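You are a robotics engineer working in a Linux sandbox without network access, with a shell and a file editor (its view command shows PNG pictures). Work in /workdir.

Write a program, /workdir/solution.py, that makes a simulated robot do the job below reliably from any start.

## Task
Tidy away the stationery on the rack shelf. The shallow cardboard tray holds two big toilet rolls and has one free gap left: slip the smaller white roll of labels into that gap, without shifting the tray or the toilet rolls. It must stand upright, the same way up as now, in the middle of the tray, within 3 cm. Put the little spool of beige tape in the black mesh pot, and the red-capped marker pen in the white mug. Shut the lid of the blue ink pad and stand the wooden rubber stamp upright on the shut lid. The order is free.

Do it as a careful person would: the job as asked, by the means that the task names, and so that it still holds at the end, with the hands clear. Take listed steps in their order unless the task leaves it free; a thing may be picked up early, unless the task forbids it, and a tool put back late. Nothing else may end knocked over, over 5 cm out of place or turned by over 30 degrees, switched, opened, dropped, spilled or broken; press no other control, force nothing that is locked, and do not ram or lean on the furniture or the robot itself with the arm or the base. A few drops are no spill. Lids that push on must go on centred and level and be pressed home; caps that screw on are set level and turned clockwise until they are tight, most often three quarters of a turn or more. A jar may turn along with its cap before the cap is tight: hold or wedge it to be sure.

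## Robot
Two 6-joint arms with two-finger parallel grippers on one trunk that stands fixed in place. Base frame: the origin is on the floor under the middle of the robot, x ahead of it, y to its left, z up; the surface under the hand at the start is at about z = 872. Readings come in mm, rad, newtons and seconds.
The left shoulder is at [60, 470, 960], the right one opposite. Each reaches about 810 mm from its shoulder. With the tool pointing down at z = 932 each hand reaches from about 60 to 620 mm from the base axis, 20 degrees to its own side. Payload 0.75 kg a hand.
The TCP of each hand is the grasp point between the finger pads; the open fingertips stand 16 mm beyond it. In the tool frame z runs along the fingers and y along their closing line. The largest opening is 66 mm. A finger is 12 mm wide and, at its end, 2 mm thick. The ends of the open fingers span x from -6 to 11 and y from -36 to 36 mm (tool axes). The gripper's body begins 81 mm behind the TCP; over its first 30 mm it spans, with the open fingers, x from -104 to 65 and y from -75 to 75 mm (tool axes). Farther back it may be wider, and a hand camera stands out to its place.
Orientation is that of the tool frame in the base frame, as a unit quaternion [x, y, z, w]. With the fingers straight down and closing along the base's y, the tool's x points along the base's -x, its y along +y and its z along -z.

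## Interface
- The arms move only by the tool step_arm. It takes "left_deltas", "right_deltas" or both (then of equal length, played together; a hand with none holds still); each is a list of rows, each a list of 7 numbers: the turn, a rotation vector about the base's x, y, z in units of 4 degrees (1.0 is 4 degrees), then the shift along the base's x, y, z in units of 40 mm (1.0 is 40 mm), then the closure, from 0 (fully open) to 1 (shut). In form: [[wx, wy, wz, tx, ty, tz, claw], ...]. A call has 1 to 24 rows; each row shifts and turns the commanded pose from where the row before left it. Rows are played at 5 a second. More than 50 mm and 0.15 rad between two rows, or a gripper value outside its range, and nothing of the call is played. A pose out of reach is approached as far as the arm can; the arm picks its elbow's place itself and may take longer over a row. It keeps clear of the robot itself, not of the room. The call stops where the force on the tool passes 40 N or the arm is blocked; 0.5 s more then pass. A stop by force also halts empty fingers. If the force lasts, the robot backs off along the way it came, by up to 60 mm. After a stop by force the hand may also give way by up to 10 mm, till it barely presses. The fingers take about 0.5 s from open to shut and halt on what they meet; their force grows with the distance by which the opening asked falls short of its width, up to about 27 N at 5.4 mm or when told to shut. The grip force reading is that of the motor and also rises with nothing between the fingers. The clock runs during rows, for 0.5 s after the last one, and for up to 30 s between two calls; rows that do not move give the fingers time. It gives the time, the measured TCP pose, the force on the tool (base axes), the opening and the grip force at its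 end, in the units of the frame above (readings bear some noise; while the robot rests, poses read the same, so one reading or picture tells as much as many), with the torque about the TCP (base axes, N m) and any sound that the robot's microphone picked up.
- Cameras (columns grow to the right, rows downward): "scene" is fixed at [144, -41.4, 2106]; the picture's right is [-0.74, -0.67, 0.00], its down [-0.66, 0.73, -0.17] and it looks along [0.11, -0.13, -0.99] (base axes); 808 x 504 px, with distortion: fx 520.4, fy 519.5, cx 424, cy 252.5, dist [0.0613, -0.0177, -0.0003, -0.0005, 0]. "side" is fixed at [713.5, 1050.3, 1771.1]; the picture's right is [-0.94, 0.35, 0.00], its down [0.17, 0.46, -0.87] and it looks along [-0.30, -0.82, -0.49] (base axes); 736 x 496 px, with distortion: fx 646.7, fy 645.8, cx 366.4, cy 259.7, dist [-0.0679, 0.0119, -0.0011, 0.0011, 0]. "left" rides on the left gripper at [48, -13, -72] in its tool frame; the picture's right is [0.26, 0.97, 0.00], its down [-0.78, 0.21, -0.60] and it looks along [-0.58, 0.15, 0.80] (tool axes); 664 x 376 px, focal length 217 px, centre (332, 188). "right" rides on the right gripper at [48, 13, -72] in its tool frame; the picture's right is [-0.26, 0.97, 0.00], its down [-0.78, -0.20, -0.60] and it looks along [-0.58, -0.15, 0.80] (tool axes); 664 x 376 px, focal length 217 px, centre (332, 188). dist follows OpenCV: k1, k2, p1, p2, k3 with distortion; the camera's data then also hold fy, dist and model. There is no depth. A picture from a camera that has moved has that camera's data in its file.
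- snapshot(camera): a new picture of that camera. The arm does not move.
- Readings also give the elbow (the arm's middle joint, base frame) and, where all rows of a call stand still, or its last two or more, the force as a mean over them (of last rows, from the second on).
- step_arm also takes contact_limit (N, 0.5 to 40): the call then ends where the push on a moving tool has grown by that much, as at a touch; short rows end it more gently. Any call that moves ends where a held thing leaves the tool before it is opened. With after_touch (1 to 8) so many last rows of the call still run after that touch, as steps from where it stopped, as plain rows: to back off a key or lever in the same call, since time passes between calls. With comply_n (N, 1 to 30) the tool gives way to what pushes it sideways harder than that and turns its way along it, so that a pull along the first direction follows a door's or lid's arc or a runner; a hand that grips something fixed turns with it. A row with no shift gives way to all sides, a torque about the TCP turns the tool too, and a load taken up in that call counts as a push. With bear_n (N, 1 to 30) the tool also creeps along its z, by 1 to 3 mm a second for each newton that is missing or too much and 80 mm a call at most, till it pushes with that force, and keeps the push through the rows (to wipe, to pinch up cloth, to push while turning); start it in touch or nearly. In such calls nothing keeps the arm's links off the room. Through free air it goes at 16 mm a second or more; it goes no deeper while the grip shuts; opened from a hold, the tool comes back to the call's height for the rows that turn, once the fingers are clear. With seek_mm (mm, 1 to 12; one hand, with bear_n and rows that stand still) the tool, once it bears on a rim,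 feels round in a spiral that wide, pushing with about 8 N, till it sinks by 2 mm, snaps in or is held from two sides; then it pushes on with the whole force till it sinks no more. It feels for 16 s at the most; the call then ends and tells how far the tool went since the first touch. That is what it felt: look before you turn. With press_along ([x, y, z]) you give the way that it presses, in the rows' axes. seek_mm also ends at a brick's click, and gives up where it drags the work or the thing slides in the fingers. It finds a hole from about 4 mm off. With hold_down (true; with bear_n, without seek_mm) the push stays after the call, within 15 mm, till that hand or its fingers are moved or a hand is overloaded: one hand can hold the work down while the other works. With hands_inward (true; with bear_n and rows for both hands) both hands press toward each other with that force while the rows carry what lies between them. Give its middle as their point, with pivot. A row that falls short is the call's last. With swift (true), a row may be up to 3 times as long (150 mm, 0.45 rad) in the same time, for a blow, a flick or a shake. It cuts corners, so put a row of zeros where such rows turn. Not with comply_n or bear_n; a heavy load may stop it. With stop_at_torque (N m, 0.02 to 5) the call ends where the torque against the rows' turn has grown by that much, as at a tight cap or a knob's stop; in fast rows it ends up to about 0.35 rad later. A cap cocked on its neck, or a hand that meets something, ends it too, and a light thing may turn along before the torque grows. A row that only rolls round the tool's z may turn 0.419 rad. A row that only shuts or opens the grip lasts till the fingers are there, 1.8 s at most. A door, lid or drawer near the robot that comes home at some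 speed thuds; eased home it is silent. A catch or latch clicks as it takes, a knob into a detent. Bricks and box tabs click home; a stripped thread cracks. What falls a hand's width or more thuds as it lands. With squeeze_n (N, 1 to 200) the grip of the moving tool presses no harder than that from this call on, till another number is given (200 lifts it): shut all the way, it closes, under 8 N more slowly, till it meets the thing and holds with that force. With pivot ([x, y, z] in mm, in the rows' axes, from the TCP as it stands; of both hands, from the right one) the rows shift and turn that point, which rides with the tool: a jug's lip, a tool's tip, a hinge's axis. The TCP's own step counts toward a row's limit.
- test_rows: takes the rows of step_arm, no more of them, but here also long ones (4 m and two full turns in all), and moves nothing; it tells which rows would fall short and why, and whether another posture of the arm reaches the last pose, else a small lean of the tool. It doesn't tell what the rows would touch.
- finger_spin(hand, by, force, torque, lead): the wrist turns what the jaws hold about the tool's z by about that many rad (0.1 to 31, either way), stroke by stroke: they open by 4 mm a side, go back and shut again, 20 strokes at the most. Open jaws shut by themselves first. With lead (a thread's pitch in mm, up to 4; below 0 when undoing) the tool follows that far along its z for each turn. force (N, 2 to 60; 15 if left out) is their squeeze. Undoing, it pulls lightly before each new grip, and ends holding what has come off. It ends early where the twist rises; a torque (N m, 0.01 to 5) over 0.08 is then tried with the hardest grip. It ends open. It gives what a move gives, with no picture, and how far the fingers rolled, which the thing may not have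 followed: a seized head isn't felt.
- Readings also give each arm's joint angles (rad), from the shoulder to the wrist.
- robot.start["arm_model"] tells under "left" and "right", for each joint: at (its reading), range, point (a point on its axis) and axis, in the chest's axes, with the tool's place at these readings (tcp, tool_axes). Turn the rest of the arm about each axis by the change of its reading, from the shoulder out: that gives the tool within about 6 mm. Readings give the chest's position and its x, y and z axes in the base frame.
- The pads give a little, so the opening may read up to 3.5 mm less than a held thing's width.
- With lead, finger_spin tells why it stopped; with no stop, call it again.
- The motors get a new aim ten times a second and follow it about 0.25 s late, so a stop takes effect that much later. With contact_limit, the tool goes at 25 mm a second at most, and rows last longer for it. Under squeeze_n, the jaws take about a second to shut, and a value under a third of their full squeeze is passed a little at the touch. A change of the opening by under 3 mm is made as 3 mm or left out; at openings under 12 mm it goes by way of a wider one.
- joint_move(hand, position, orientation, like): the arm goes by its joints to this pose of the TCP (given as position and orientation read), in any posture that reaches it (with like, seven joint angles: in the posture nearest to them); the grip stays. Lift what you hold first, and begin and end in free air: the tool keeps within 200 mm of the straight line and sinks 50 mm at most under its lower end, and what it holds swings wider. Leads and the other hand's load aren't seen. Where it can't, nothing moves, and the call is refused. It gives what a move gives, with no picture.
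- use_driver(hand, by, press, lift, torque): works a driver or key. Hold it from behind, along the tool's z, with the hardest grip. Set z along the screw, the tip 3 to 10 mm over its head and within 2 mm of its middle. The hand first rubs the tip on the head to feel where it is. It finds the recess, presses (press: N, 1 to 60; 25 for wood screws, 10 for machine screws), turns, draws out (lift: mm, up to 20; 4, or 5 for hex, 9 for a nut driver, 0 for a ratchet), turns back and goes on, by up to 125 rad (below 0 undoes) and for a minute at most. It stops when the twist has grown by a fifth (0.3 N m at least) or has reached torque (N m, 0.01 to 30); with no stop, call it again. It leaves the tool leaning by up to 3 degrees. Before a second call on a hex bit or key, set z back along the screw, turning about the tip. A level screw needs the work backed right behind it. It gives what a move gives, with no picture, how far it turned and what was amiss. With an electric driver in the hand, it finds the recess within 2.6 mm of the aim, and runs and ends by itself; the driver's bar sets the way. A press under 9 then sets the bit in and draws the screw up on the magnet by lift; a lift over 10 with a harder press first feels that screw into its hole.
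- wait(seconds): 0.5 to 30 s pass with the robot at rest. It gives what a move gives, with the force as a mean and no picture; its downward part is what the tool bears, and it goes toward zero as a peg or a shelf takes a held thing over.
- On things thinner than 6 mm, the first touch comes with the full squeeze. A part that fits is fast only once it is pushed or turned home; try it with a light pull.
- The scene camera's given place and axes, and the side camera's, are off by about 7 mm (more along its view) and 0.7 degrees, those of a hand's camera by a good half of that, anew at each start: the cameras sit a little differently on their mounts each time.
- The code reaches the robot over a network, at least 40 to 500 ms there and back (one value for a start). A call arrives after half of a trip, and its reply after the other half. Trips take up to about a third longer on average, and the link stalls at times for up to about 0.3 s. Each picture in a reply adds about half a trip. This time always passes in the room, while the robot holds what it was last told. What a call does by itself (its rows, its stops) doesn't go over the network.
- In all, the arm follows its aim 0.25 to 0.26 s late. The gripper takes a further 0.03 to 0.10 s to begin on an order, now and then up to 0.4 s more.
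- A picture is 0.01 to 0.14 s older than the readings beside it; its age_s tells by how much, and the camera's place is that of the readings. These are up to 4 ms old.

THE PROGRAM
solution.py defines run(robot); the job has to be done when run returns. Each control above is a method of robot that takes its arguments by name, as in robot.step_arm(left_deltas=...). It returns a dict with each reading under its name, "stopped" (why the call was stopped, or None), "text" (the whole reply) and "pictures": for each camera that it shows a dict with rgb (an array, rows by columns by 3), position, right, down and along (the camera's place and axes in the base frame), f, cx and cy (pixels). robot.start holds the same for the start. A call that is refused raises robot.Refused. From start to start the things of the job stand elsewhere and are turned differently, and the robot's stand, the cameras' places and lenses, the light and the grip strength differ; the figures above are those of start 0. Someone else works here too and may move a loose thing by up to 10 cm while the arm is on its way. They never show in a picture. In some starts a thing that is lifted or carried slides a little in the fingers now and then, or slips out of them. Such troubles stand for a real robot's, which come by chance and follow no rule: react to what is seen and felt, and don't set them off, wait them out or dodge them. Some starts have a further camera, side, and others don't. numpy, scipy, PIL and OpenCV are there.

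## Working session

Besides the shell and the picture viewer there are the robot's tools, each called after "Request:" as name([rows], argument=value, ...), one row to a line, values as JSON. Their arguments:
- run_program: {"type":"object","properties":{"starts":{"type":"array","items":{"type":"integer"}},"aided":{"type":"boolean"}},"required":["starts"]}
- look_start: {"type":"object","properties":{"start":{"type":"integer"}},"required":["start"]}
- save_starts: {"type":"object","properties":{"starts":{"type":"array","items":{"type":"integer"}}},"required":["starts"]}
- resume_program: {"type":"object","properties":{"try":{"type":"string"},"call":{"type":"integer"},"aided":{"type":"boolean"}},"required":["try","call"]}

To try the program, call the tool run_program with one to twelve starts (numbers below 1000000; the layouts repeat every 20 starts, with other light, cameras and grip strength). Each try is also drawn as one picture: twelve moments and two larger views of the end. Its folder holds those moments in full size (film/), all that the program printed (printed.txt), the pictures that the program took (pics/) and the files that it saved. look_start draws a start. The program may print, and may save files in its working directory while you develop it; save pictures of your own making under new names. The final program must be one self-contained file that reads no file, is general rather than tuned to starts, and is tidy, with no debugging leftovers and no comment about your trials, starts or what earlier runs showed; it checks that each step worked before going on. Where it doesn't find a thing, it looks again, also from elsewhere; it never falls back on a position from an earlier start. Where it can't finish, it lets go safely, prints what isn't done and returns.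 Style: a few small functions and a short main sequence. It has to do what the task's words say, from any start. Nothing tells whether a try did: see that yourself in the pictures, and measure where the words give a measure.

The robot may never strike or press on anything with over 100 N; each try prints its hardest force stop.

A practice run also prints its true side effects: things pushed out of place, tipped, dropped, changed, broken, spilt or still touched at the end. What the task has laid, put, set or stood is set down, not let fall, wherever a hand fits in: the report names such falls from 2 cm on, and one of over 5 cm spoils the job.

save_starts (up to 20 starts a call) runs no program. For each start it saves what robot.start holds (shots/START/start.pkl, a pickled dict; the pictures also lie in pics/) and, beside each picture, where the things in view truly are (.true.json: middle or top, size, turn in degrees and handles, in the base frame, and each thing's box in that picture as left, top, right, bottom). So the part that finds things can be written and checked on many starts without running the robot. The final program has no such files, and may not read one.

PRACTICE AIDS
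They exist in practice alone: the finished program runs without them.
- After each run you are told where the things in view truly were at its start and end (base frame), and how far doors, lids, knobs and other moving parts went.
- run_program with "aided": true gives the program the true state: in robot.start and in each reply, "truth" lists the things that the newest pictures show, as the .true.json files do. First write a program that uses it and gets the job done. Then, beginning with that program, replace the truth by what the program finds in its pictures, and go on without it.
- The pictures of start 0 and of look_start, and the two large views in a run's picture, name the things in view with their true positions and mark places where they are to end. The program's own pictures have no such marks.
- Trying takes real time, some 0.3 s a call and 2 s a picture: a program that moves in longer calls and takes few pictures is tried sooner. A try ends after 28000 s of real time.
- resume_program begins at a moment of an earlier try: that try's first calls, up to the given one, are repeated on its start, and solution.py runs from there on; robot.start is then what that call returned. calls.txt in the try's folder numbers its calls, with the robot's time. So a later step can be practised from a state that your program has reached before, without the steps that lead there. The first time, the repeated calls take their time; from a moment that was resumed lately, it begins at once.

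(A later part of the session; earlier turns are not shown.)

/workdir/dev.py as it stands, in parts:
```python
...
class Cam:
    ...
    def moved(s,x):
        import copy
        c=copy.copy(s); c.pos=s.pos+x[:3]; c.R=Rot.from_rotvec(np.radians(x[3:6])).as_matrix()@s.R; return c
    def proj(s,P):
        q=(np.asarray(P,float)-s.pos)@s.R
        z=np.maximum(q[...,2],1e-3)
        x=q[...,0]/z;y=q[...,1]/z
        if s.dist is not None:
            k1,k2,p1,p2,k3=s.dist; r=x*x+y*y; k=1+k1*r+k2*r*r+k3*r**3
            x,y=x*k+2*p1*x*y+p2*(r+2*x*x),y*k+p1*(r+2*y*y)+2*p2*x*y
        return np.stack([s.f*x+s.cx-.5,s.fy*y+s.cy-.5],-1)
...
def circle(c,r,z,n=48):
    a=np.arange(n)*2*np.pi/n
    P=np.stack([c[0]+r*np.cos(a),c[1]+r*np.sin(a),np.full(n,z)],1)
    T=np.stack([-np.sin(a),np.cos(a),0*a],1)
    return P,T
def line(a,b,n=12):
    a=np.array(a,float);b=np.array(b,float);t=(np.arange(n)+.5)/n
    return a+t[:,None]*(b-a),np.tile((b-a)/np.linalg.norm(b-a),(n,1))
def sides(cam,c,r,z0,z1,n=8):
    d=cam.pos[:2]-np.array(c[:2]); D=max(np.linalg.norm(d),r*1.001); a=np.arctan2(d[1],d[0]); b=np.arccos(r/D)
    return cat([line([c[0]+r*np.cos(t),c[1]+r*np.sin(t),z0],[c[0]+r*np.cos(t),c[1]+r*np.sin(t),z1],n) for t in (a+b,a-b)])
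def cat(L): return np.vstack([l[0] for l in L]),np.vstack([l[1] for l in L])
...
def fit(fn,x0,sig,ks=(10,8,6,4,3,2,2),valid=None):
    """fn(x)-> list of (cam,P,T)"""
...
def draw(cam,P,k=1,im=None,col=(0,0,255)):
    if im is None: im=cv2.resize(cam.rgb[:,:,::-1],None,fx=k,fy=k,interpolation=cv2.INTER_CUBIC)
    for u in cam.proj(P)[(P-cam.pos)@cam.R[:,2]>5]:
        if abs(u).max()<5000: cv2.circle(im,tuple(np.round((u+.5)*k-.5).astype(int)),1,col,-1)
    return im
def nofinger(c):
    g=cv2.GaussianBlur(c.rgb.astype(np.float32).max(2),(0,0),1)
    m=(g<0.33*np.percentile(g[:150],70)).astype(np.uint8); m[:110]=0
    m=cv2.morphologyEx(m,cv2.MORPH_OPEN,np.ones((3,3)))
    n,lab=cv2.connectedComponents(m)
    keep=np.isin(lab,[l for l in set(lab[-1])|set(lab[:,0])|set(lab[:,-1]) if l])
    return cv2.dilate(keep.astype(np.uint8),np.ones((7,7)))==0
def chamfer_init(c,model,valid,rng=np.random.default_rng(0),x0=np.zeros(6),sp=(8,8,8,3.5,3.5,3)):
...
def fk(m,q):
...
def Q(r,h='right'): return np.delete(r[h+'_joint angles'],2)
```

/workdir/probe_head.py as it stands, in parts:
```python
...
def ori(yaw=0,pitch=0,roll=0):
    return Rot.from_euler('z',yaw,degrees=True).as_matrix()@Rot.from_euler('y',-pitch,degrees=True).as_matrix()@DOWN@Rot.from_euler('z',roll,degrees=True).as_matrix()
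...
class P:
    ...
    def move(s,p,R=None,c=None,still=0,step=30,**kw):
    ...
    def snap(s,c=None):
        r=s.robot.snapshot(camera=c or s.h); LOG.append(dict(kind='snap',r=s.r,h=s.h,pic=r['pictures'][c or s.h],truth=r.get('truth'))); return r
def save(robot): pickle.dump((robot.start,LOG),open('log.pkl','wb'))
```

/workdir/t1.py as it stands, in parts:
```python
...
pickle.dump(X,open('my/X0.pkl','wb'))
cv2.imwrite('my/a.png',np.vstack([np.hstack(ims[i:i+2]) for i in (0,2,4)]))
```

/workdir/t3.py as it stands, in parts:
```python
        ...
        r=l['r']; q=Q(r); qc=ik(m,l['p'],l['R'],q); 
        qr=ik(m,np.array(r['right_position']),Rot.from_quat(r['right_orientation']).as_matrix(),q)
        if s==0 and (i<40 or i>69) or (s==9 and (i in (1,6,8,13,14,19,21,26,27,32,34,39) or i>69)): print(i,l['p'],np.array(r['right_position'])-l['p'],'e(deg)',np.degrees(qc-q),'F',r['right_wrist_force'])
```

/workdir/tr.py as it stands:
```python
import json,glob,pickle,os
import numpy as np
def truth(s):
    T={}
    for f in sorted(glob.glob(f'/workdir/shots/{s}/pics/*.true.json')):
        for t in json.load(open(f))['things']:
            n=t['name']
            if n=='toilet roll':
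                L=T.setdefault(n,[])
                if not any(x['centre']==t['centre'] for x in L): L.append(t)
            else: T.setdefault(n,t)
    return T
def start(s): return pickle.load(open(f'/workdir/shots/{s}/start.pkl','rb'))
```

```bash
cd /workdir; cat >> dev.py <<'E'
def rot2(c,yaw,pts):
    a=np.radians(yaw); R=np.array([[np.cos(a),-np.sin(a)],[np.sin(a),np.cos(a)]])
    return [np.r_[np.array(c[:2])+R@p[:2],p[2]] for p in np.array(pts,float)]
def truemodel(T,d=(12.5,21,901,12.5,56,33,25)):
    def model(c,d=d):
        l=T['label roll']['centre']; L=[circle(l,d[5],924),circle(l,d[0],924,24),sides(c,l,d[5],872,924)]
        for t in T['toilet roll']: L+=[circle(t['centre'],d[4],974),circle(t['centre'],d[1],974,24),sides(c,t['centre'],d[4],905,974)]
        t=T['tape roll on its spool']['centre']; L+=[circle(t,d[6],d[2],24),circle(t,d[3],d[2],12)]
        t=T['pen pot']['centre']; L+=[circle(t,40,970,24)]
        t=T['mug']['centre']; L+=[circle(t,39,967,24)]
        t=T['cardboard tray']; C=rot2(t['centre'],t['yaw'],[(-150,-80,902),(150,-80,902),(150,80,902),(-150,80,902)])
        L+=[line(C[i],C[i-1],16) for i in range(4)]
        return cat(L)
    return model
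E
cat > t4.py <<'E'
from dev import *
from tr import *
import sys
s=int(sys.argv[1])
st,L=pickle.load(open(f'runs/003_start{s}/log.pkl','rb'))
model=truemodel(truth(s)); out=[]; x=None
for i,l in enumerate([l for l in L if l['kind']=='snap']):
    c=Cam(l['pic']); v=nofinger(c)
    x0=chamfer_init(c,model,v) if x is None else chamfer_init(c,model,v,x0=out[0][1],sp=(4,4,4,1.5,1.5,1.5)) if i>15 else x
    x,q,n,sd=fit(lambda x:[(c.moved(x),*model(c))],x0,[20,20,20,10,10,10],ks=(8,6,4,3,2,2,2),valid=[v])
    out.append((l,x,q,n,sd))
    print(i,c.pos.round(),x,round(q,2),n,sd[[0,3]])
pickle.dump(out,open(f'my/X{s}.pkl','wb'))
E
python3 t4.py 0 > my/o0 & python3 t4.py 3 > my/o3; wait; python3 t4.py 9 > my/o9; cat my/o0 my/o3 my/o9
```

```text
0 [ 346. -249. 1122.] [-0.56 -2.44  5.36  5.82  2.89 -2.61] 0.76 152 [0.6  0.14]
1 [ 362. -249. 1121.] [-0.26 -2.64  5.03  5.82  2.7  -2.51] 0.75 133 [0.57 0.1 ]
2 [ 355. -247. 1113.] [ 0.16 -3.04  5.07  5.96  2.85 -2.73] 0.78 149 [0.51 0.1 ]
3 [ 340. -247. 1115.] [ 0.69 -3.27  5.78  5.98  3.16 -2.78] 0.73 154 [0.65 0.11]
4 [ 348. -248. 1121.] [ 0.21 -3.08  5.28  5.95  2.97 -2.6 ] 0.74 153 [0.6  0.12]
5 [ 350. -235. 1122.] [ 0.05 -3.87  5.58  5.94  3.11 -2.51] 0.72 155 [0.61 0.11]
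6 [ 353. -244. 1117.] [-0.18 -3.04  5.06  5.9   2.82 -2.61] 0.75 150 [0.55 0.11]
7 [ 353. -259. 1113.] [-0.15 -1.97  4.87  5.92  2.56 -2.79] 0.77 145 [0.51 0.09]
8 [ 350. -249. 1120.] [-0.46 -2.24  4.83  5.77  2.71 -2.62] 0.79 149 [0.57 0.13]
9 [ 350. -249. 1135.] [-0.77 -2.92  4.9   5.82  2.77 -2.25] 0.76 161 [0.65 0.11]
10 [ 351. -248. 1124.] [-0.79 -2.58  5.05  5.8   2.72 -2.5 ] 0.8 149 [0.58 0.11]
11 [ 351. -248. 1109.] [ 0.11 -2.15  5.28  5.8   2.8  -2.85] 0.77 146 [0.53 0.13]
12 [ 351. -248. 1120.] [-0.71 -2.65  4.99  5.88  2.72 -2.64] 0.75 151 [0.55 0.11]
13 [ 349. -250. 1120.] [-0.63 -2.99  4.96  5.96  2.68 -2.59] 0.79 154 [0.59 0.11]
14 [ 352. -245. 1114.] [ 0.15 -3.06  5.04  5.87  2.85 -2.67] 0.79 146 [0.54 0.1 ]
15 [ 355. -246. 1114.] [-0.3  -2.8   4.91  5.87  2.73 -2.72] 0.75 147 [0.53 0.11]
16 [ 349. -248. 1121.] [-0.57 -3.34  4.88  6.02  2.72 -2.56] 0.73 153 [0.57 0.12]
17 [ 349. -248. 1121.] [-0.71 -2.64  5.1   5.82  2.76 -2.58] 0.77 153 [0.58 0.11]
18 [ 350. -248. 1121.] [-0.75 -2.66  5.13  5.83  2.74 -2.58] 0.76 152 [0.58 0.12]
19 [ 356. -286. 1170.] [-4.99 -1.76  1.36  5.61  2.49 -1.46] 0.78 221 [0.58 0.11]
20 [ 392. -216. 1152.] [ 1.64 -8.43  8.17  6.25  3.18 -1.5 ] 0.65 225 [0.72 0.17]
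21 [ 434. -300. 1130.] [-4.6  -4.45 -0.99  5.96  2.69 -1.93] 0.68 194 [0.56 0.15]
22 [ 459. -200. 1129.] [ 5.   -7.25  3.6   5.04  4.08 -1.86] 0.68 206 [0.66 0.09]
23 [ 270. -455. 1111.] [-0.13  4.44  2.69  7.15 -0.38 -3.04] 0.64 232 [0.68 0.13]
24 [ 320.  -88. 1114.] [ 0.65 -6.93  3.37  4.02  5.05 -1.9 ] 0.74 250 [0.54 0.11]
25 [ 282. -235. 1068.] [ 1.39 -0.28  5.09  5.01  4.04 -3.96] 0.86 219 [0.34 0.11]
26 [ 254. -237. 1220.] [-4.32 -4.32  4.03  4.91  3.58 -0.45] 0.73 262 [1.4  0.23]
0 [ 348. -249. 1122.] [-2.4   7.54 -4.5  -0.71 -4.56 -4.27] 0.68 160 [0.55 0.14]
1 [ 362. -247. 1122.] [-2.95  8.67 -5.91 -0.88 -4.91 -4.47] 0.74 140 [0.52 0.11]
2 [ 355. -245. 1113.] [-1.92  8.55 -4.35 -0.92 -4.6  -4.24] 0.66 155 [0.53 0.11]
3 [ 340. -245. 1113.] [-0.81  9.2  -5.2  -1.01 -4.55 -4.42] 0.68 146 [0.7  0.11]
4 [ 348. -247. 1121.] [-1.92  8.23 -4.44 -0.67 -4.53 -4.26] 0.69 157 [0.56 0.13]
5 [ 349. -233. 1121.] [-2.08  8.38 -4.98 -0.63 -4.59 -4.32] 0.74 179 [0.51 0.11]
6 [ 353. -244. 1115.] [-1.73  8.31 -3.94 -0.78 -4.47 -4.21] 0.71 156 [0.51 0.11]
7 [ 354. -259. 1114.] [-2.54  9.42 -6.26 -1.11 -5.08 -4.43] 0.68 138 [0.51 0.11]
8 [ 350. -249. 1119.] [-1.79  7.88 -4.39 -0.63 -4.5  -4.21] 0.65 157 [0.55 0.13]
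9 [ 350. -248. 1134.] [-1.82  7.76 -4.35 -0.59 -4.41 -4.33] 0.66 160 [0.64 0.16]
10 [ 351. -248. 1124.] [-1.35  7.82 -3.58 -0.5  -4.25 -4.23] 0.71 157 [0.58 0.11]
11 [ 350. -247. 1109.] [-1.55  8.08 -3.84 -0.63 -4.4  -4.15] 0.7 158 [0.49 0.1 ]
12 [ 350. -248. 1119.] [-1.85  8.11 -4.42 -0.73 -4.48 -4.24] 0.72 155 [0.53 0.12]
13 [ 349. -249. 1121.] [-2.    8.08 -4.18 -0.61 -4.46 -4.24] 0.69 157 [0.53 0.12]
14 [ 353. -244. 1113.] [-1.74  8.14 -4.03 -0.79 -4.55 -4.13] 0.67 152 [0.52 0.12]
15 [ 354. -246. 1113.] [-1.71  8.16 -3.95 -0.89 -4.37 -4.24] 0.71 151 [0.52 0.11]
16 [ 349. -247. 1121.] [-2.48  7.83 -4.62 -0.53 -4.77 -4.25] 0.66 155 [0.56 0.13]
17 [ 349. -248. 1122.] [-1.73  7.92 -4.32 -0.62 -4.42 -4.22] 0.66 155 [0.57 0.14]
18 [ 350. -247. 1122.] [-1.7   7.9  -3.83 -0.6  -4.37 -4.22] 0.69 157 [0.55 0.13]
19 [ 354. -286. 1171.] [-7.31 13.01 -6.46 -0.78 -5.03 -5.06] 0.72 180 [0.85 0.18]
20 [ 391. -215. 1151.] [-0.56  4.6  -3.17 -0.88 -4.21 -4.43] 0.71 261 [0.49 0.13]
21 [ 432. -298. 1132.] [-9.49  8.02 -1.92 -0.13 -4.41 -4.86] 0.72 130 [0.57 0.35]
22 [ 459. -201. 1130.] [-3.05  1.18 -0.44 -0.85 -4.25 -4.54] 0.64 195 [0.46 0.11]
23 [ 270. -456. 1111.] [-3.05  7.09 -1.29 -1.37 -2.18 -4.98] 0.77 217 [0.44 0.1 ]
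24 [ 320.  -87. 1114.] [-3.59  8.15  0.75  2.23 -4.5  -3.29] 0.77 206 [1.13 0.16]
25 [ 281. -234. 1066.] [ 0.51  9.03 -4.98 -0.29 -4.29 -3.82] 0.8 202 [0.37 0.08]
26 [ 254. -235. 1215.] [-1.89  8.97 -6.67  0.03 -4.48 -4.99] 0.79 273 [1.02 0.17]
0 [ 348. -248. 1126.] [-5.1   4.85  4.43 -1.59 -0.4  -0.33] 0.76 216 [0.61 0.15]
1 [ 362. -248. 1123.] [-5.22  4.94  4.31 -1.59 -0.45 -0.4 ] 0.76 200 [0.6  0.13]
2 [ 355. -247. 1114.] [-4.75  4.92  4.68 -1.55 -0.37 -0.3 ] 0.78 210 [0.55 0.13]
3 [ 340. -247. 1115.] [-5.18  4.24  4.33 -1.41 -0.56 -0.27] 0.81 220 [0.65 0.12]
4 [ 348. -248. 1123.] [-5.36  4.67  4.55 -1.49 -0.49 -0.34] 0.75 223 [0.61 0.14]
5 [ 350. -236. 1123.] [-6.19  3.17  4.83 -1.11 -0.72 -0.26] 0.71 201 [0.78 0.16]
6 [ 353. -245. 1117.] [-4.96  5.03  4.58 -1.64 -0.44 -0.35] 0.81 213 [0.59 0.15]
7 [ 354. -260. 1114.] [-5.46  4.91  4.59 -1.55 -0.48 -0.31] 0.85 198 [0.57 0.12]
8 [ 351. -250. 1120.] [-4.68  5.26  4.45 -1.67 -0.35 -0.33] 0.77 215 [0.58 0.14]
9 [ 351. -250. 1134.] [-5.5   4.55  4.34 -1.46 -0.47 -0.39] 0.79 222 [0.65 0.15]
10 [ 351. -249. 1123.] [-5.25  4.98  4.46 -1.59 -0.44 -0.37] 0.79 219 [0.58 0.14]
11 [ 351. -249. 1109.] [-4.82  4.33  4.62 -1.48 -0.36 -0.27] 0.76 211 [0.53 0.12]
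12 [ 350. -249. 1119.] [-4.98  4.53  4.71 -1.48 -0.46 -0.3 ] 0.79 217 [0.57 0.13]
13 [ 350. -251. 1123.] [-4.79  4.92  4.45 -1.57 -0.36 -0.31] 0.77 216 [0.59 0.15]
14 [ 355. -245. 1114.] [-5.04  4.95  4.79 -1.55 -0.4  -0.32] 0.78 196 [0.58 0.13]
15 [ 355. -247. 1114.] [-4.77  4.62  4.63 -1.5  -0.38 -0.28] 0.77 211 [0.57 0.12]
16 [ 348. -248. 1123.] [-5.49  4.37  4.39 -1.49 -0.5  -0.34] 0.77 222 [0.62 0.12]
17 [ 349. -249. 1123.] [-5.21  4.52  4.57 -1.52 -0.4  -0.32] 0.76 218 [0.62 0.14]
18 [ 350. -249. 1123.] [-5.39  4.81  4.31 -1.57 -0.5  -0.35] 0.76 222 [0.6  0.15]
19 [ 355. -287. 1172.] [-9.    1.29  5.94 -1.53 -0.53 -0.72] 0.76 280 [0.66 0.15]
20 [ 391. -217. 1154.] [-1.01  5.23  4.66 -1.21 -0.48 -0.49] 0.7 243 [0.86 0.15]
21 [ 433. -299. 1132.] [-5.03 -3.07  7.81 -1.7  -0.09 -0.58] 0.77 252 [0.55 0.1 ]
22 [ 460. -202. 1125.] [ 5.16  4.2   4.39 -1.58 -0.21 -0.72] 0.68 200 [0.59 0.13]
23 [ 270. -457. 1112.] [-10.33   0.44   2.74  -1.14   0.66  -0.48] 0.7 271 [0.78 0.13]
24 [ 320.  -87. 1116.] [-5.39  4.39  3.79 -0.88 -1.03 -0.25] 0.71 232 [0.76 0.17]
25 [ 281. -236. 1067.] [-3.52  3.23  4.14 -1.31 -0.39 -0.09] 0.85 213 [0.3  0.13]
26 [ 253. -236. 1219.] [-6.08  4.97  3.4  -1.45 -0.78 -0.87] 0.74 275 [1.41 0.28]
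```

```bash
cd /workdir; cat > t5.py <<'E'
from dev import *
from tr import *
for s in (0,3,9):
    out=pickle.load(open(f'my/X{s}.pkl','rb')); out=out[:1]+out[17:]
    m=start(s)['arm_model']['right']; model=truemodel(truth(s))
    cams=[Cam(o[0]['pic']) for o in out]; valid=[nofinger(c) for c in cams]
    def delta(o,c,x):
        q=Q(o[0]['r']); p,R,_=fk(m,q); p2,R2,_=fk(m,q+np.radians(x[:6]))
        D=R2@R.T; pos=p2+D@(c.pos-p)+R2@x[6:9]
        return np.r_[pos-c.pos,np.degrees(Rot.from_matrix(R2@Rot.from_rotvec(np.radians(x[9:12])).as_matrix()@R.T).as_rotvec())]
    def res(x): return np.r_[np.concatenate([(delta(o,c,x)-o[1])/[1,1,1,.25,.25,.25] for o,c in zip(out,cams)]),x[:6]/5,x[6:9]/4,x[9:]/.4]
    x=least_squares(res,np.zeros(12)).x
    print(s,x)
    for o,c in zip(out,cams): print('   ',delta(o,c,x)-o[1])
    # shape sizes, with free poses
    d0=np.array((12.5,21,901,12.5,56,33,25))
    y,q,n,sd=fit(lambda y:[(c.moved(y[7+6*i:13+6*i]),*model(c,y[:7])) for i,c in enumerate(cams)],np.r_[d0,np.concatenate([o[1] for o in out])],[3]*7+[10]*6*len(out),ks=(2,2),valid=valid)
    print('sizes',y[:7],q)
E
python3 t5.py
```

```text
0 [-2.71 -0.87  0.51  6.77  0.28 -0.15 -0.52  0.42  2.96  0.19 -0.36  0.  ]
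    [ 0.08  0.02  0.06 -0.14  0.13  0.04]
    [ 0.33  0.12  0.39 -0.13  0.23  0.01]
    [ 0.4   0.08  0.34 -0.14  0.26  0.01]
    [ 2.63 -1.86  0.16  0.32  0.39  0.  ]
    [-1.11  3.05 -0.99 -0.75 -0.08 -0.19]
    [ 1.83 -1.15 -1.    0.39  0.19  0.05]
    [-3.7  -0.73  2.46  0.55 -0.74  0.05]
    [-2.2   3.11 -2.35 -0.33 -0.16  0.29]
    [ 3.12  0.88  0.83 -0.17 -0.01 -0.14]
    [-1.57  0.43  0.08  0.04 -0.37 -0.03]
    [ 1.99  1.29  0.87 -0.13  0.25 -0.21]
sizes [ 12.27  20.38 901.77  12.74  55.5   33.11  24.95] 0.7934210526315789
3 [ 1.93 -1.8   2.13 -2.8  -3.48  6.31 -2.39  0.68  2.7   0.33 -0.22  0.03]
    [ 0.77  1.22 -0.17 -0.09  0.14 -0.05]
    [-0.09  0.98 -0.27 -0.14 -0.01 -0.08]
    [ 0.    0.99 -0.66 -0.13 -0.04 -0.1 ]
    [ 1.57 -2.22  2.47  0.24  0.5   0.26]
    [ 1.05  1.55  0.72 -0.    0.03 -0.2 ]
    [-0.19  2.43  1.63 -0.34 -0.08  0.23]
    [ 2.06  2.04  1.58  0.03  0.31 -0.05]
    [ 0.8   0.59 -5.15  0.29 -0.02  0.21]
    [ 1.68 -0.35  1.21 -0.02 -0.21 -0.23]
    [-2.64 -2.88 -0.79  0.14 -0.17  0.14]
    [ 0.99 -2.16  0.41 -0.01  0.01 -0.05]
sizes [ 12.37  20.56 901.72  12.78  55.36  33.06  24.99] 0.8046838407494146
9 [ 0.53 -0.18  0.27 -1.49  0.35  0.96  3.7   4.74 -5.52 -0.02  0.02 -0.03]
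    [-0.29 -0.35  0.1   0.12 -0.   -0.09]
    [-0.21  0.   -0.02  0.04  0.   -0.08]
    [ 0.03 -0.24  0.23  0.09  0.1  -0.05]
    [ 1.01 -0.39 -0.21  0.04  0.16  0.07]
    [ 0.35  0.72 -0.7  -0.25  0.08 -0.1 ]
    [-2.11 -0.46 -0.97  0.16 -0.24  0.03]
    [-1.83 -0.59 -0.16  0.09 -0.2   0.18]
    [ 0.9  -1.07  0.63 -0.13 -0.01  0.26]
    [ 1.01  1.47 -0.   -0.07  0.   -0.34]
    [-1.67  0.49  0.15 -0.08 -0.2   0.01]
    [ 1.4  -0.57  0.78  0.11  0.14  0.06]
sizes [ 12.15  20.39 902.24  12.69  55.42  33.13  24.89] 0.8136552244436062
```

```bash
cd /workdir; cat probe_head.py > solution.py; cat >> solution.py <<'E'
def run(robot):
    a=P(robot)
    a.move([420,-400,1200],ori(20,40))
    for roll in (0,-36,54,-126):
        a.move([520,-470,1300],ori(44,90,roll),c=.6); a.snap('scene')
    a.move([520,-470,1300],ori(44,90,0),c=0)
    a.move([350,-300,1150],ori(20,10))
    a.move([420,-250,1080],ori(0,0)); a.snap()
    a.move([470,-480,1070],ori(0,0)); a.snap()
    a.move([500,-490,1020],ori(0,0)); a.snap()
    a.move([330,-430,1020],ori(0,0)); a.snap()
    a.move([240,-260,1050],ori(55,30)); a.snap()
    a.move([235,-250,965],ori(60,45)); a.snap()
    a.move([235,-250,1020],ori(60,45))
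    a.move([225,-100,1020],ori(70,35)); a.snap()
    a.move([225,-90,950],ori(70,45)); a.snap()
    a.move([225,-90,1060],ori(70,35))
    a.move([320,0,1060],ori(60,15)); a.snap()
    a.move([500,-50,1050],ori(45,40)); a.snap()
    a.move([300,-300,1150],ori(0,0))
    b=P(robot,'left')
    b.move([330,250,1150],ori(-40,0)); b.snap()
    b.move([350,100,1080],ori(-50,0)); b.snap()
    b.move([330,160,960],ori(-60,30)); b.snap()
    b.move([250,130,960],ori(-60,30)); b.snap()
    save(robot)
E
```

```text
(no output)
```

Request:
run_program(starts=[9], aided=true)

```text
start 9: the program ran to its end; ended at 72 s after 43 calls; force stops 0; side effects: none; picture: runs/004_start9/film.png
truly, at the start (base frame, mm): label roll middle [351.0, -288.0, 898.0], turned 152.0 degrees; delivery tray top [488.0, -250.0, 876.0], turned -90.0 degrees; tape roll on its spool middle [292.0, -182.0, 893.0], turned -174.0 degrees; pen pot middle [536.0, -17.0, 921.0], turned -125.0 degrees; marker pen middle [312.0, -447.0, 881.0], turned -171.0 degrees; mug middle [476.0, -497.0, 919.0], turned 29.0 degrees; ink pad lid middle [379.0, -1.0, 916.0], turned to 100.2 degrees (shut 0.0, open 180.0); rubber stamp middle [244.0, 1.0, 911.0], turned -93.0 degrees; ink pad middle [355.0, 42.0, 879.0], turned -151.0 degrees; toilet roll middle [488.0, -160.0, 925.0], turned -90.0 degrees; toilet roll middle [488.0, -340.0, 925.0], turned -90.0 degrees; cardboard tray middle [488.0, -250.0, 887.0], turned -90.0 degrees; family pad pack middle [637.0, 285.0, 924.0], turned -93.0 degrees
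truly, at the end (base frame, mm): label roll middle [351.0, -288.0, 898.0], turned 152.0 degrees; delivery tray top [488.0, -250.0, 876.0], turned -90.0 degrees; tape roll on its spool middle [292.0, -182.0, 893.0], turned -174.0 degrees; pen pot middle [536.0, -17.0, 921.0], turned -125.0 degrees; marker pen middle [312.0, -447.0, 881.0], turned -171.0 degrees; mug middle [476.0, -497.0, 919.0], turned 29.0 degrees; ink pad lid middle [379.0, -1.0, 916.0], turned to 100.2 degrees (shut 0.0, open 180.0); rubber stamp middle [244.0, 1.0, 911.0], turned -93.0 degrees; ink pad middle [355.0, 42.0, 879.0], turned -151.0 degrees; toilet roll middle [488.0, -340.0, 925.0], turned -90.0 degrees; toilet roll middle [488.0, -160.0, 925.0], turned -90.0 degrees; cardboard tray middle [488.0, -250.0, 887.0], turned -90.0 degrees; family pad pack middle [637.0, 285.0, 924.0], turned -93.0 degrees; night pad pack middle [693.0, 88.0, 912.0], turned -87.0 degrees; day pad pack middle [678.0, -250.0, 914.0], turned -87.0 degrees
truly, parts that move: ink pad lid turns from 0 (shut) to 180 (open) degrees: 100.2 at the start, 100.2 to 100.2 on the way, 100.2 at the end; bench scale tare button slides from 0 (shut) to 2 (open) mm: -0 at the start, -0 to -0 on the way, -0 at the end; scanner power switch turns from -10 (shut) to 10 (open) degrees: -10 at the start, -10 to -10 on the way, -10 at the end
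```

```bash
cd /workdir; cat runs/004_start9/printed.txt; cat > t6.py <<'E'
from dev import *
st,L=pickle.load(open('runs/004_start9/log.pkl','rb'))
m=st['arm_model']['right']
print(np.array([fk(m,Q(l['r']))[0]-l['r']['right_position'] for l in L if l['kind']=='move'])[:12].T)
S=[l for l in L if l['kind']=='snap']
ims=[]
for l,ax in ((S[1],0),(S[2],1)):
    c=Cam(l['pic']); r=l['r']; p=np.array(r['right_position']); R=Rot.from_quat(r['right_orientation']).as_matrix()
    print(R.T@(c.pos-p))
    v=R.T@(c.pos-p); ax=0 if abs(v[1])>abs(v[0]) else 1
    a,z=np.meshgrid(np.arange(-130,110,.4),np.arange(-240,40,.4))
    Pt=np.zeros(a.shape+(3,)); Pt[...,ax]=a; Pt[...,2]=z
    u=c.proj(p+Pt@R.T).astype(np.float32)
    im=cv2.remap((np.clip(c.rgb[:,:,::-1]/130.,0,1)**.7*255).astype(np.uint8),u[...,0],u[...,1],cv2.INTER_CUBIC)
    for t in range(-120,110,20): cv2.line(im,(int((t+130)*2.5),0),(int((t+130)*2.5),700),(0,200,255) if t else (0,0,255),1); cv2.putText(im,str(t),(int((t+130)*2.5),690),0,.4,(0,0,255))
    for t in range(-220,40,20): cv2.line(im,(0,int((t+240)*2.5)),(600,int((t+240)*2.5)),(0,200,255) if t else (0,0,255),1); cv2.putText(im,str(t),(0,int((t+240)*2.5)),0,.4,(0,0,255))
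    cv2.putText(im,'xy'[ax],(560,30),0,1,(0,0,255),2)
    ims.append(im)
cv2.imwrite('my/a.png',np.hstack(ims))
E
python3 t6.py
```

```text
[[-0.18  0.05 -0.33  0.23  0.04 -0.06 -0.03 -0.13  0.19 -0.17  0.19  0.09]
 [-0.16 -0.23 -0.18 -0.18 -0.32  0.14  0.13  0.52  0.35  0.4   0.01 -0.22]
 [ 0.13 -0.42 -0.03 -0.83 -0.55  0.12  0.33 -0.43  0.17  0.12 -0.38  0.29]]
[   0.15 -489.05 -119.86]
[-489.62    2.   -110.04]
```

View /workdir/my/a.png

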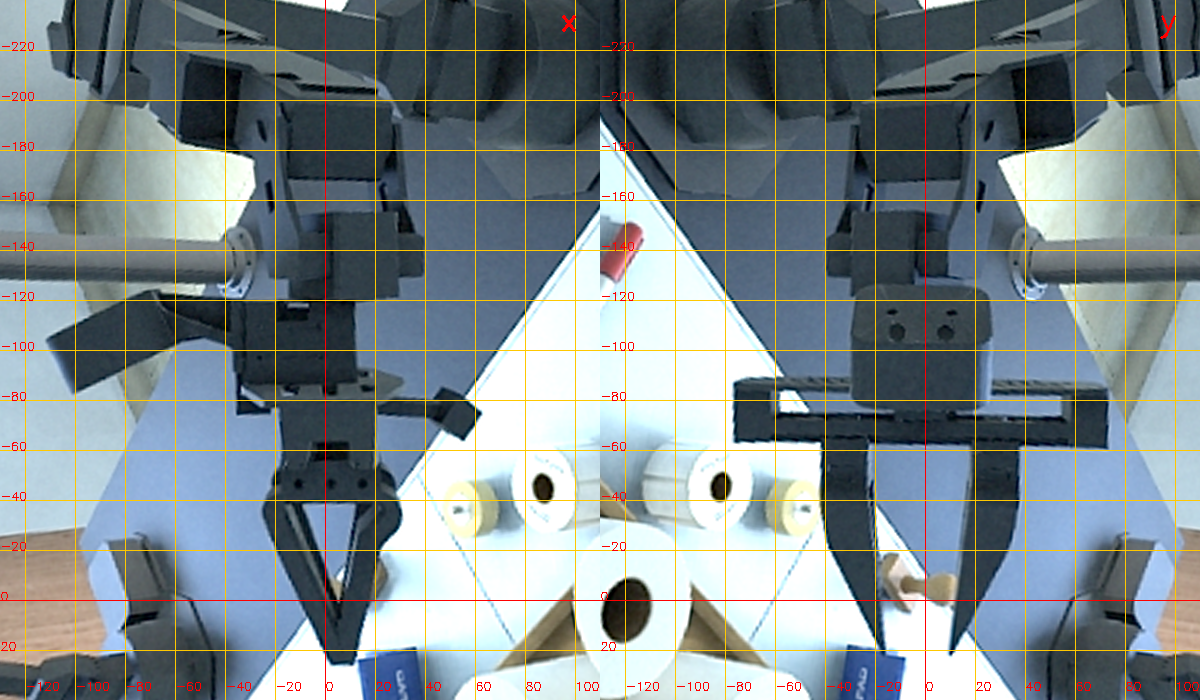

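```bash
cd /workdir; cat > t6.py <<'E'
from dev import *
st,L=pickle.load(open('runs/004_start9/log.pkl','rb'))
S=[l for l in L if l['kind']=='snap']
ims=[S[i]['pic']['rgb'][:250,:,::-1].copy() for i in (6,7,9,11,12,13,15,16)]
for i,im in zip((6,7,9,11,12,13,15,16),ims): cv2.putText(im,str(i),(5,20),0,.7,(0,255,255),2)
cv2.imwrite('my/a.png',np.vstack([np.hstack(ims[i:i+2]) for i in (0,2,4,6)]))
E
python3 t6.py
```

```text
(no output)
```

View /workdir/my/a.png

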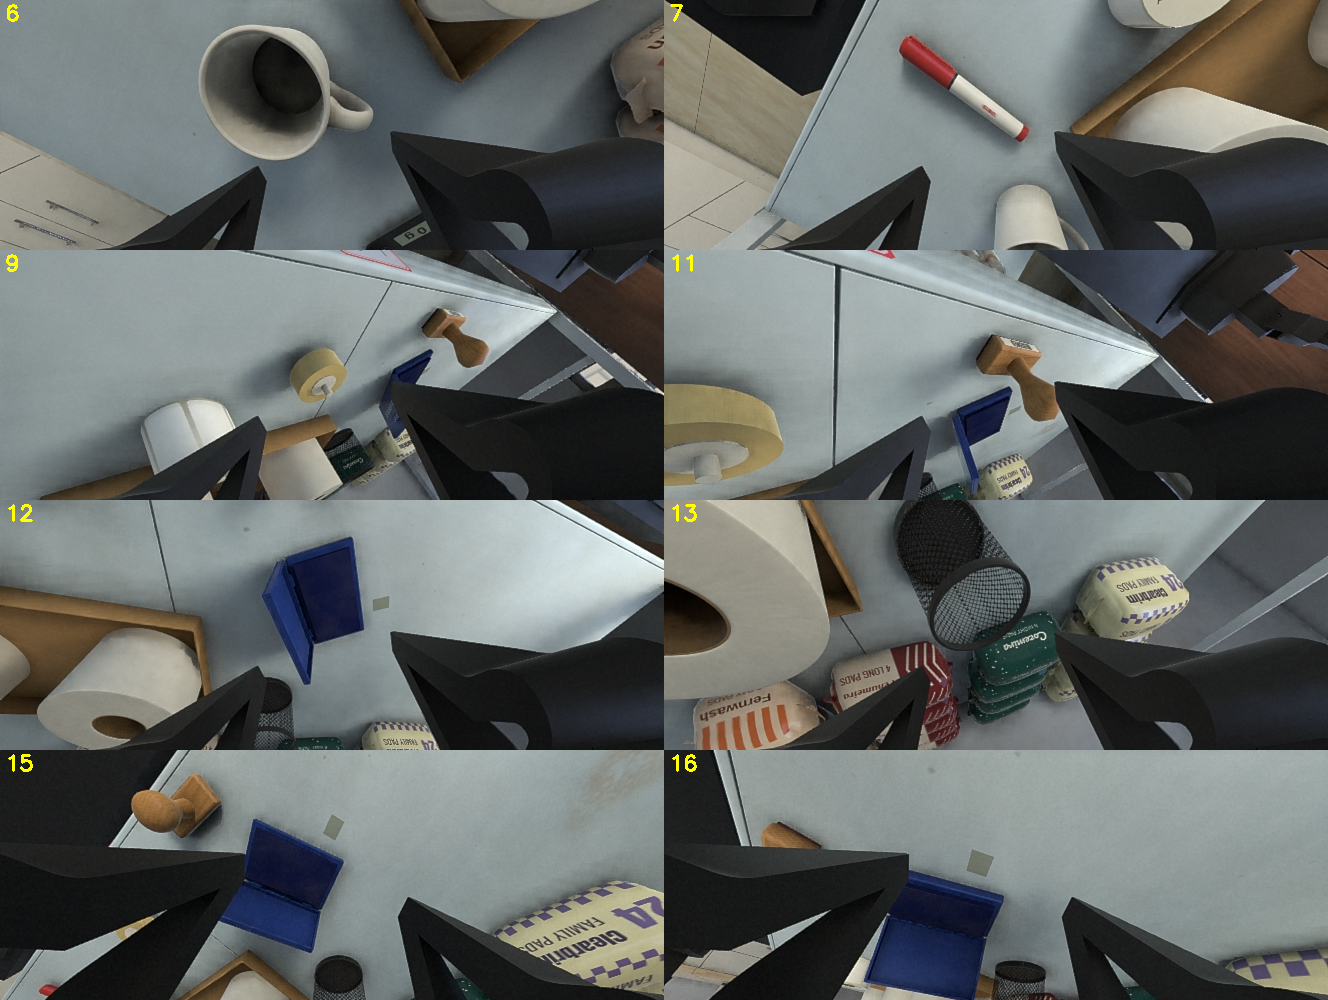

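```bash
cd /workdir; cat > t7.py <<'E'
from dev import *
from tr import *
ims=[]
for s,c in ((7,'left'),(13,'left'),(3,'side'),(19,'side')):
    im=start(s)['pictures'][c]['rgb'][:,:,::-1].copy()
    if c=='side':
        cam=Cam(start(s)['pictures'][c])
        for y in range(-900,700,100):
            draw(cam,np.array([[200,y,872.],[200,y,1100]]),im=im); u=cam.proj([200,y,872.]).astype(int); cv2.putText(im,str(y),tuple(u),0,.35,(0,255,255))
        im=im[:,:664]
    ims.append(im)
cv2.imwrite('my/a.png',np.vstack([np.hstack(ims[i:i+2]) for i in (0,2)]))
E
python3 t7.py
```

```text
(no output)
```

View /workdir/my/a.png

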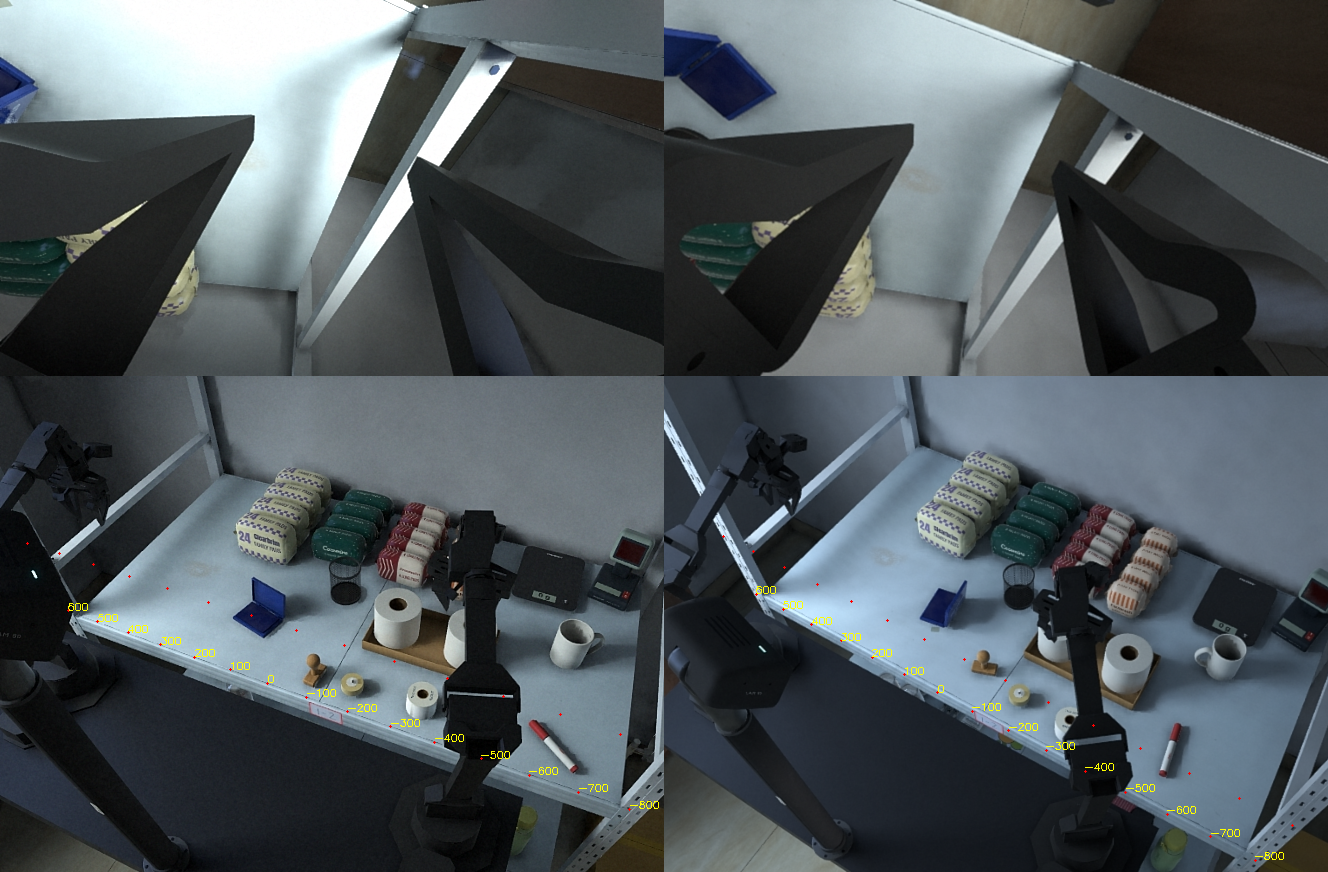

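```bash
cd /workdir; cat probe_head.py > solution.py; cat >> solution.py <<'E'
def run(robot):
    a=P(robot)
    for p,h,t in [((440,-290,1130),15,0),((280,-270,1130),15,0),((300,-520,1130),15,0),((490,-540,1130),15,0),((420,-100,1090),40,15),((280,-70,1100),20,0)]:
        a.move(p,ori(h,t),still=1,step=45); a.snap()
    a.move((250,-400,1150),ori(15,0),step=45)
    b=P(robot,'left')
    for p,h,t in [((310,120,1120),-15,0),((430,110,1090),-25,10)]:
        b.move(p,ori(h,t),still=1,step=45); b.snap()
    save(robot)
E
```

```text
(no output)
```

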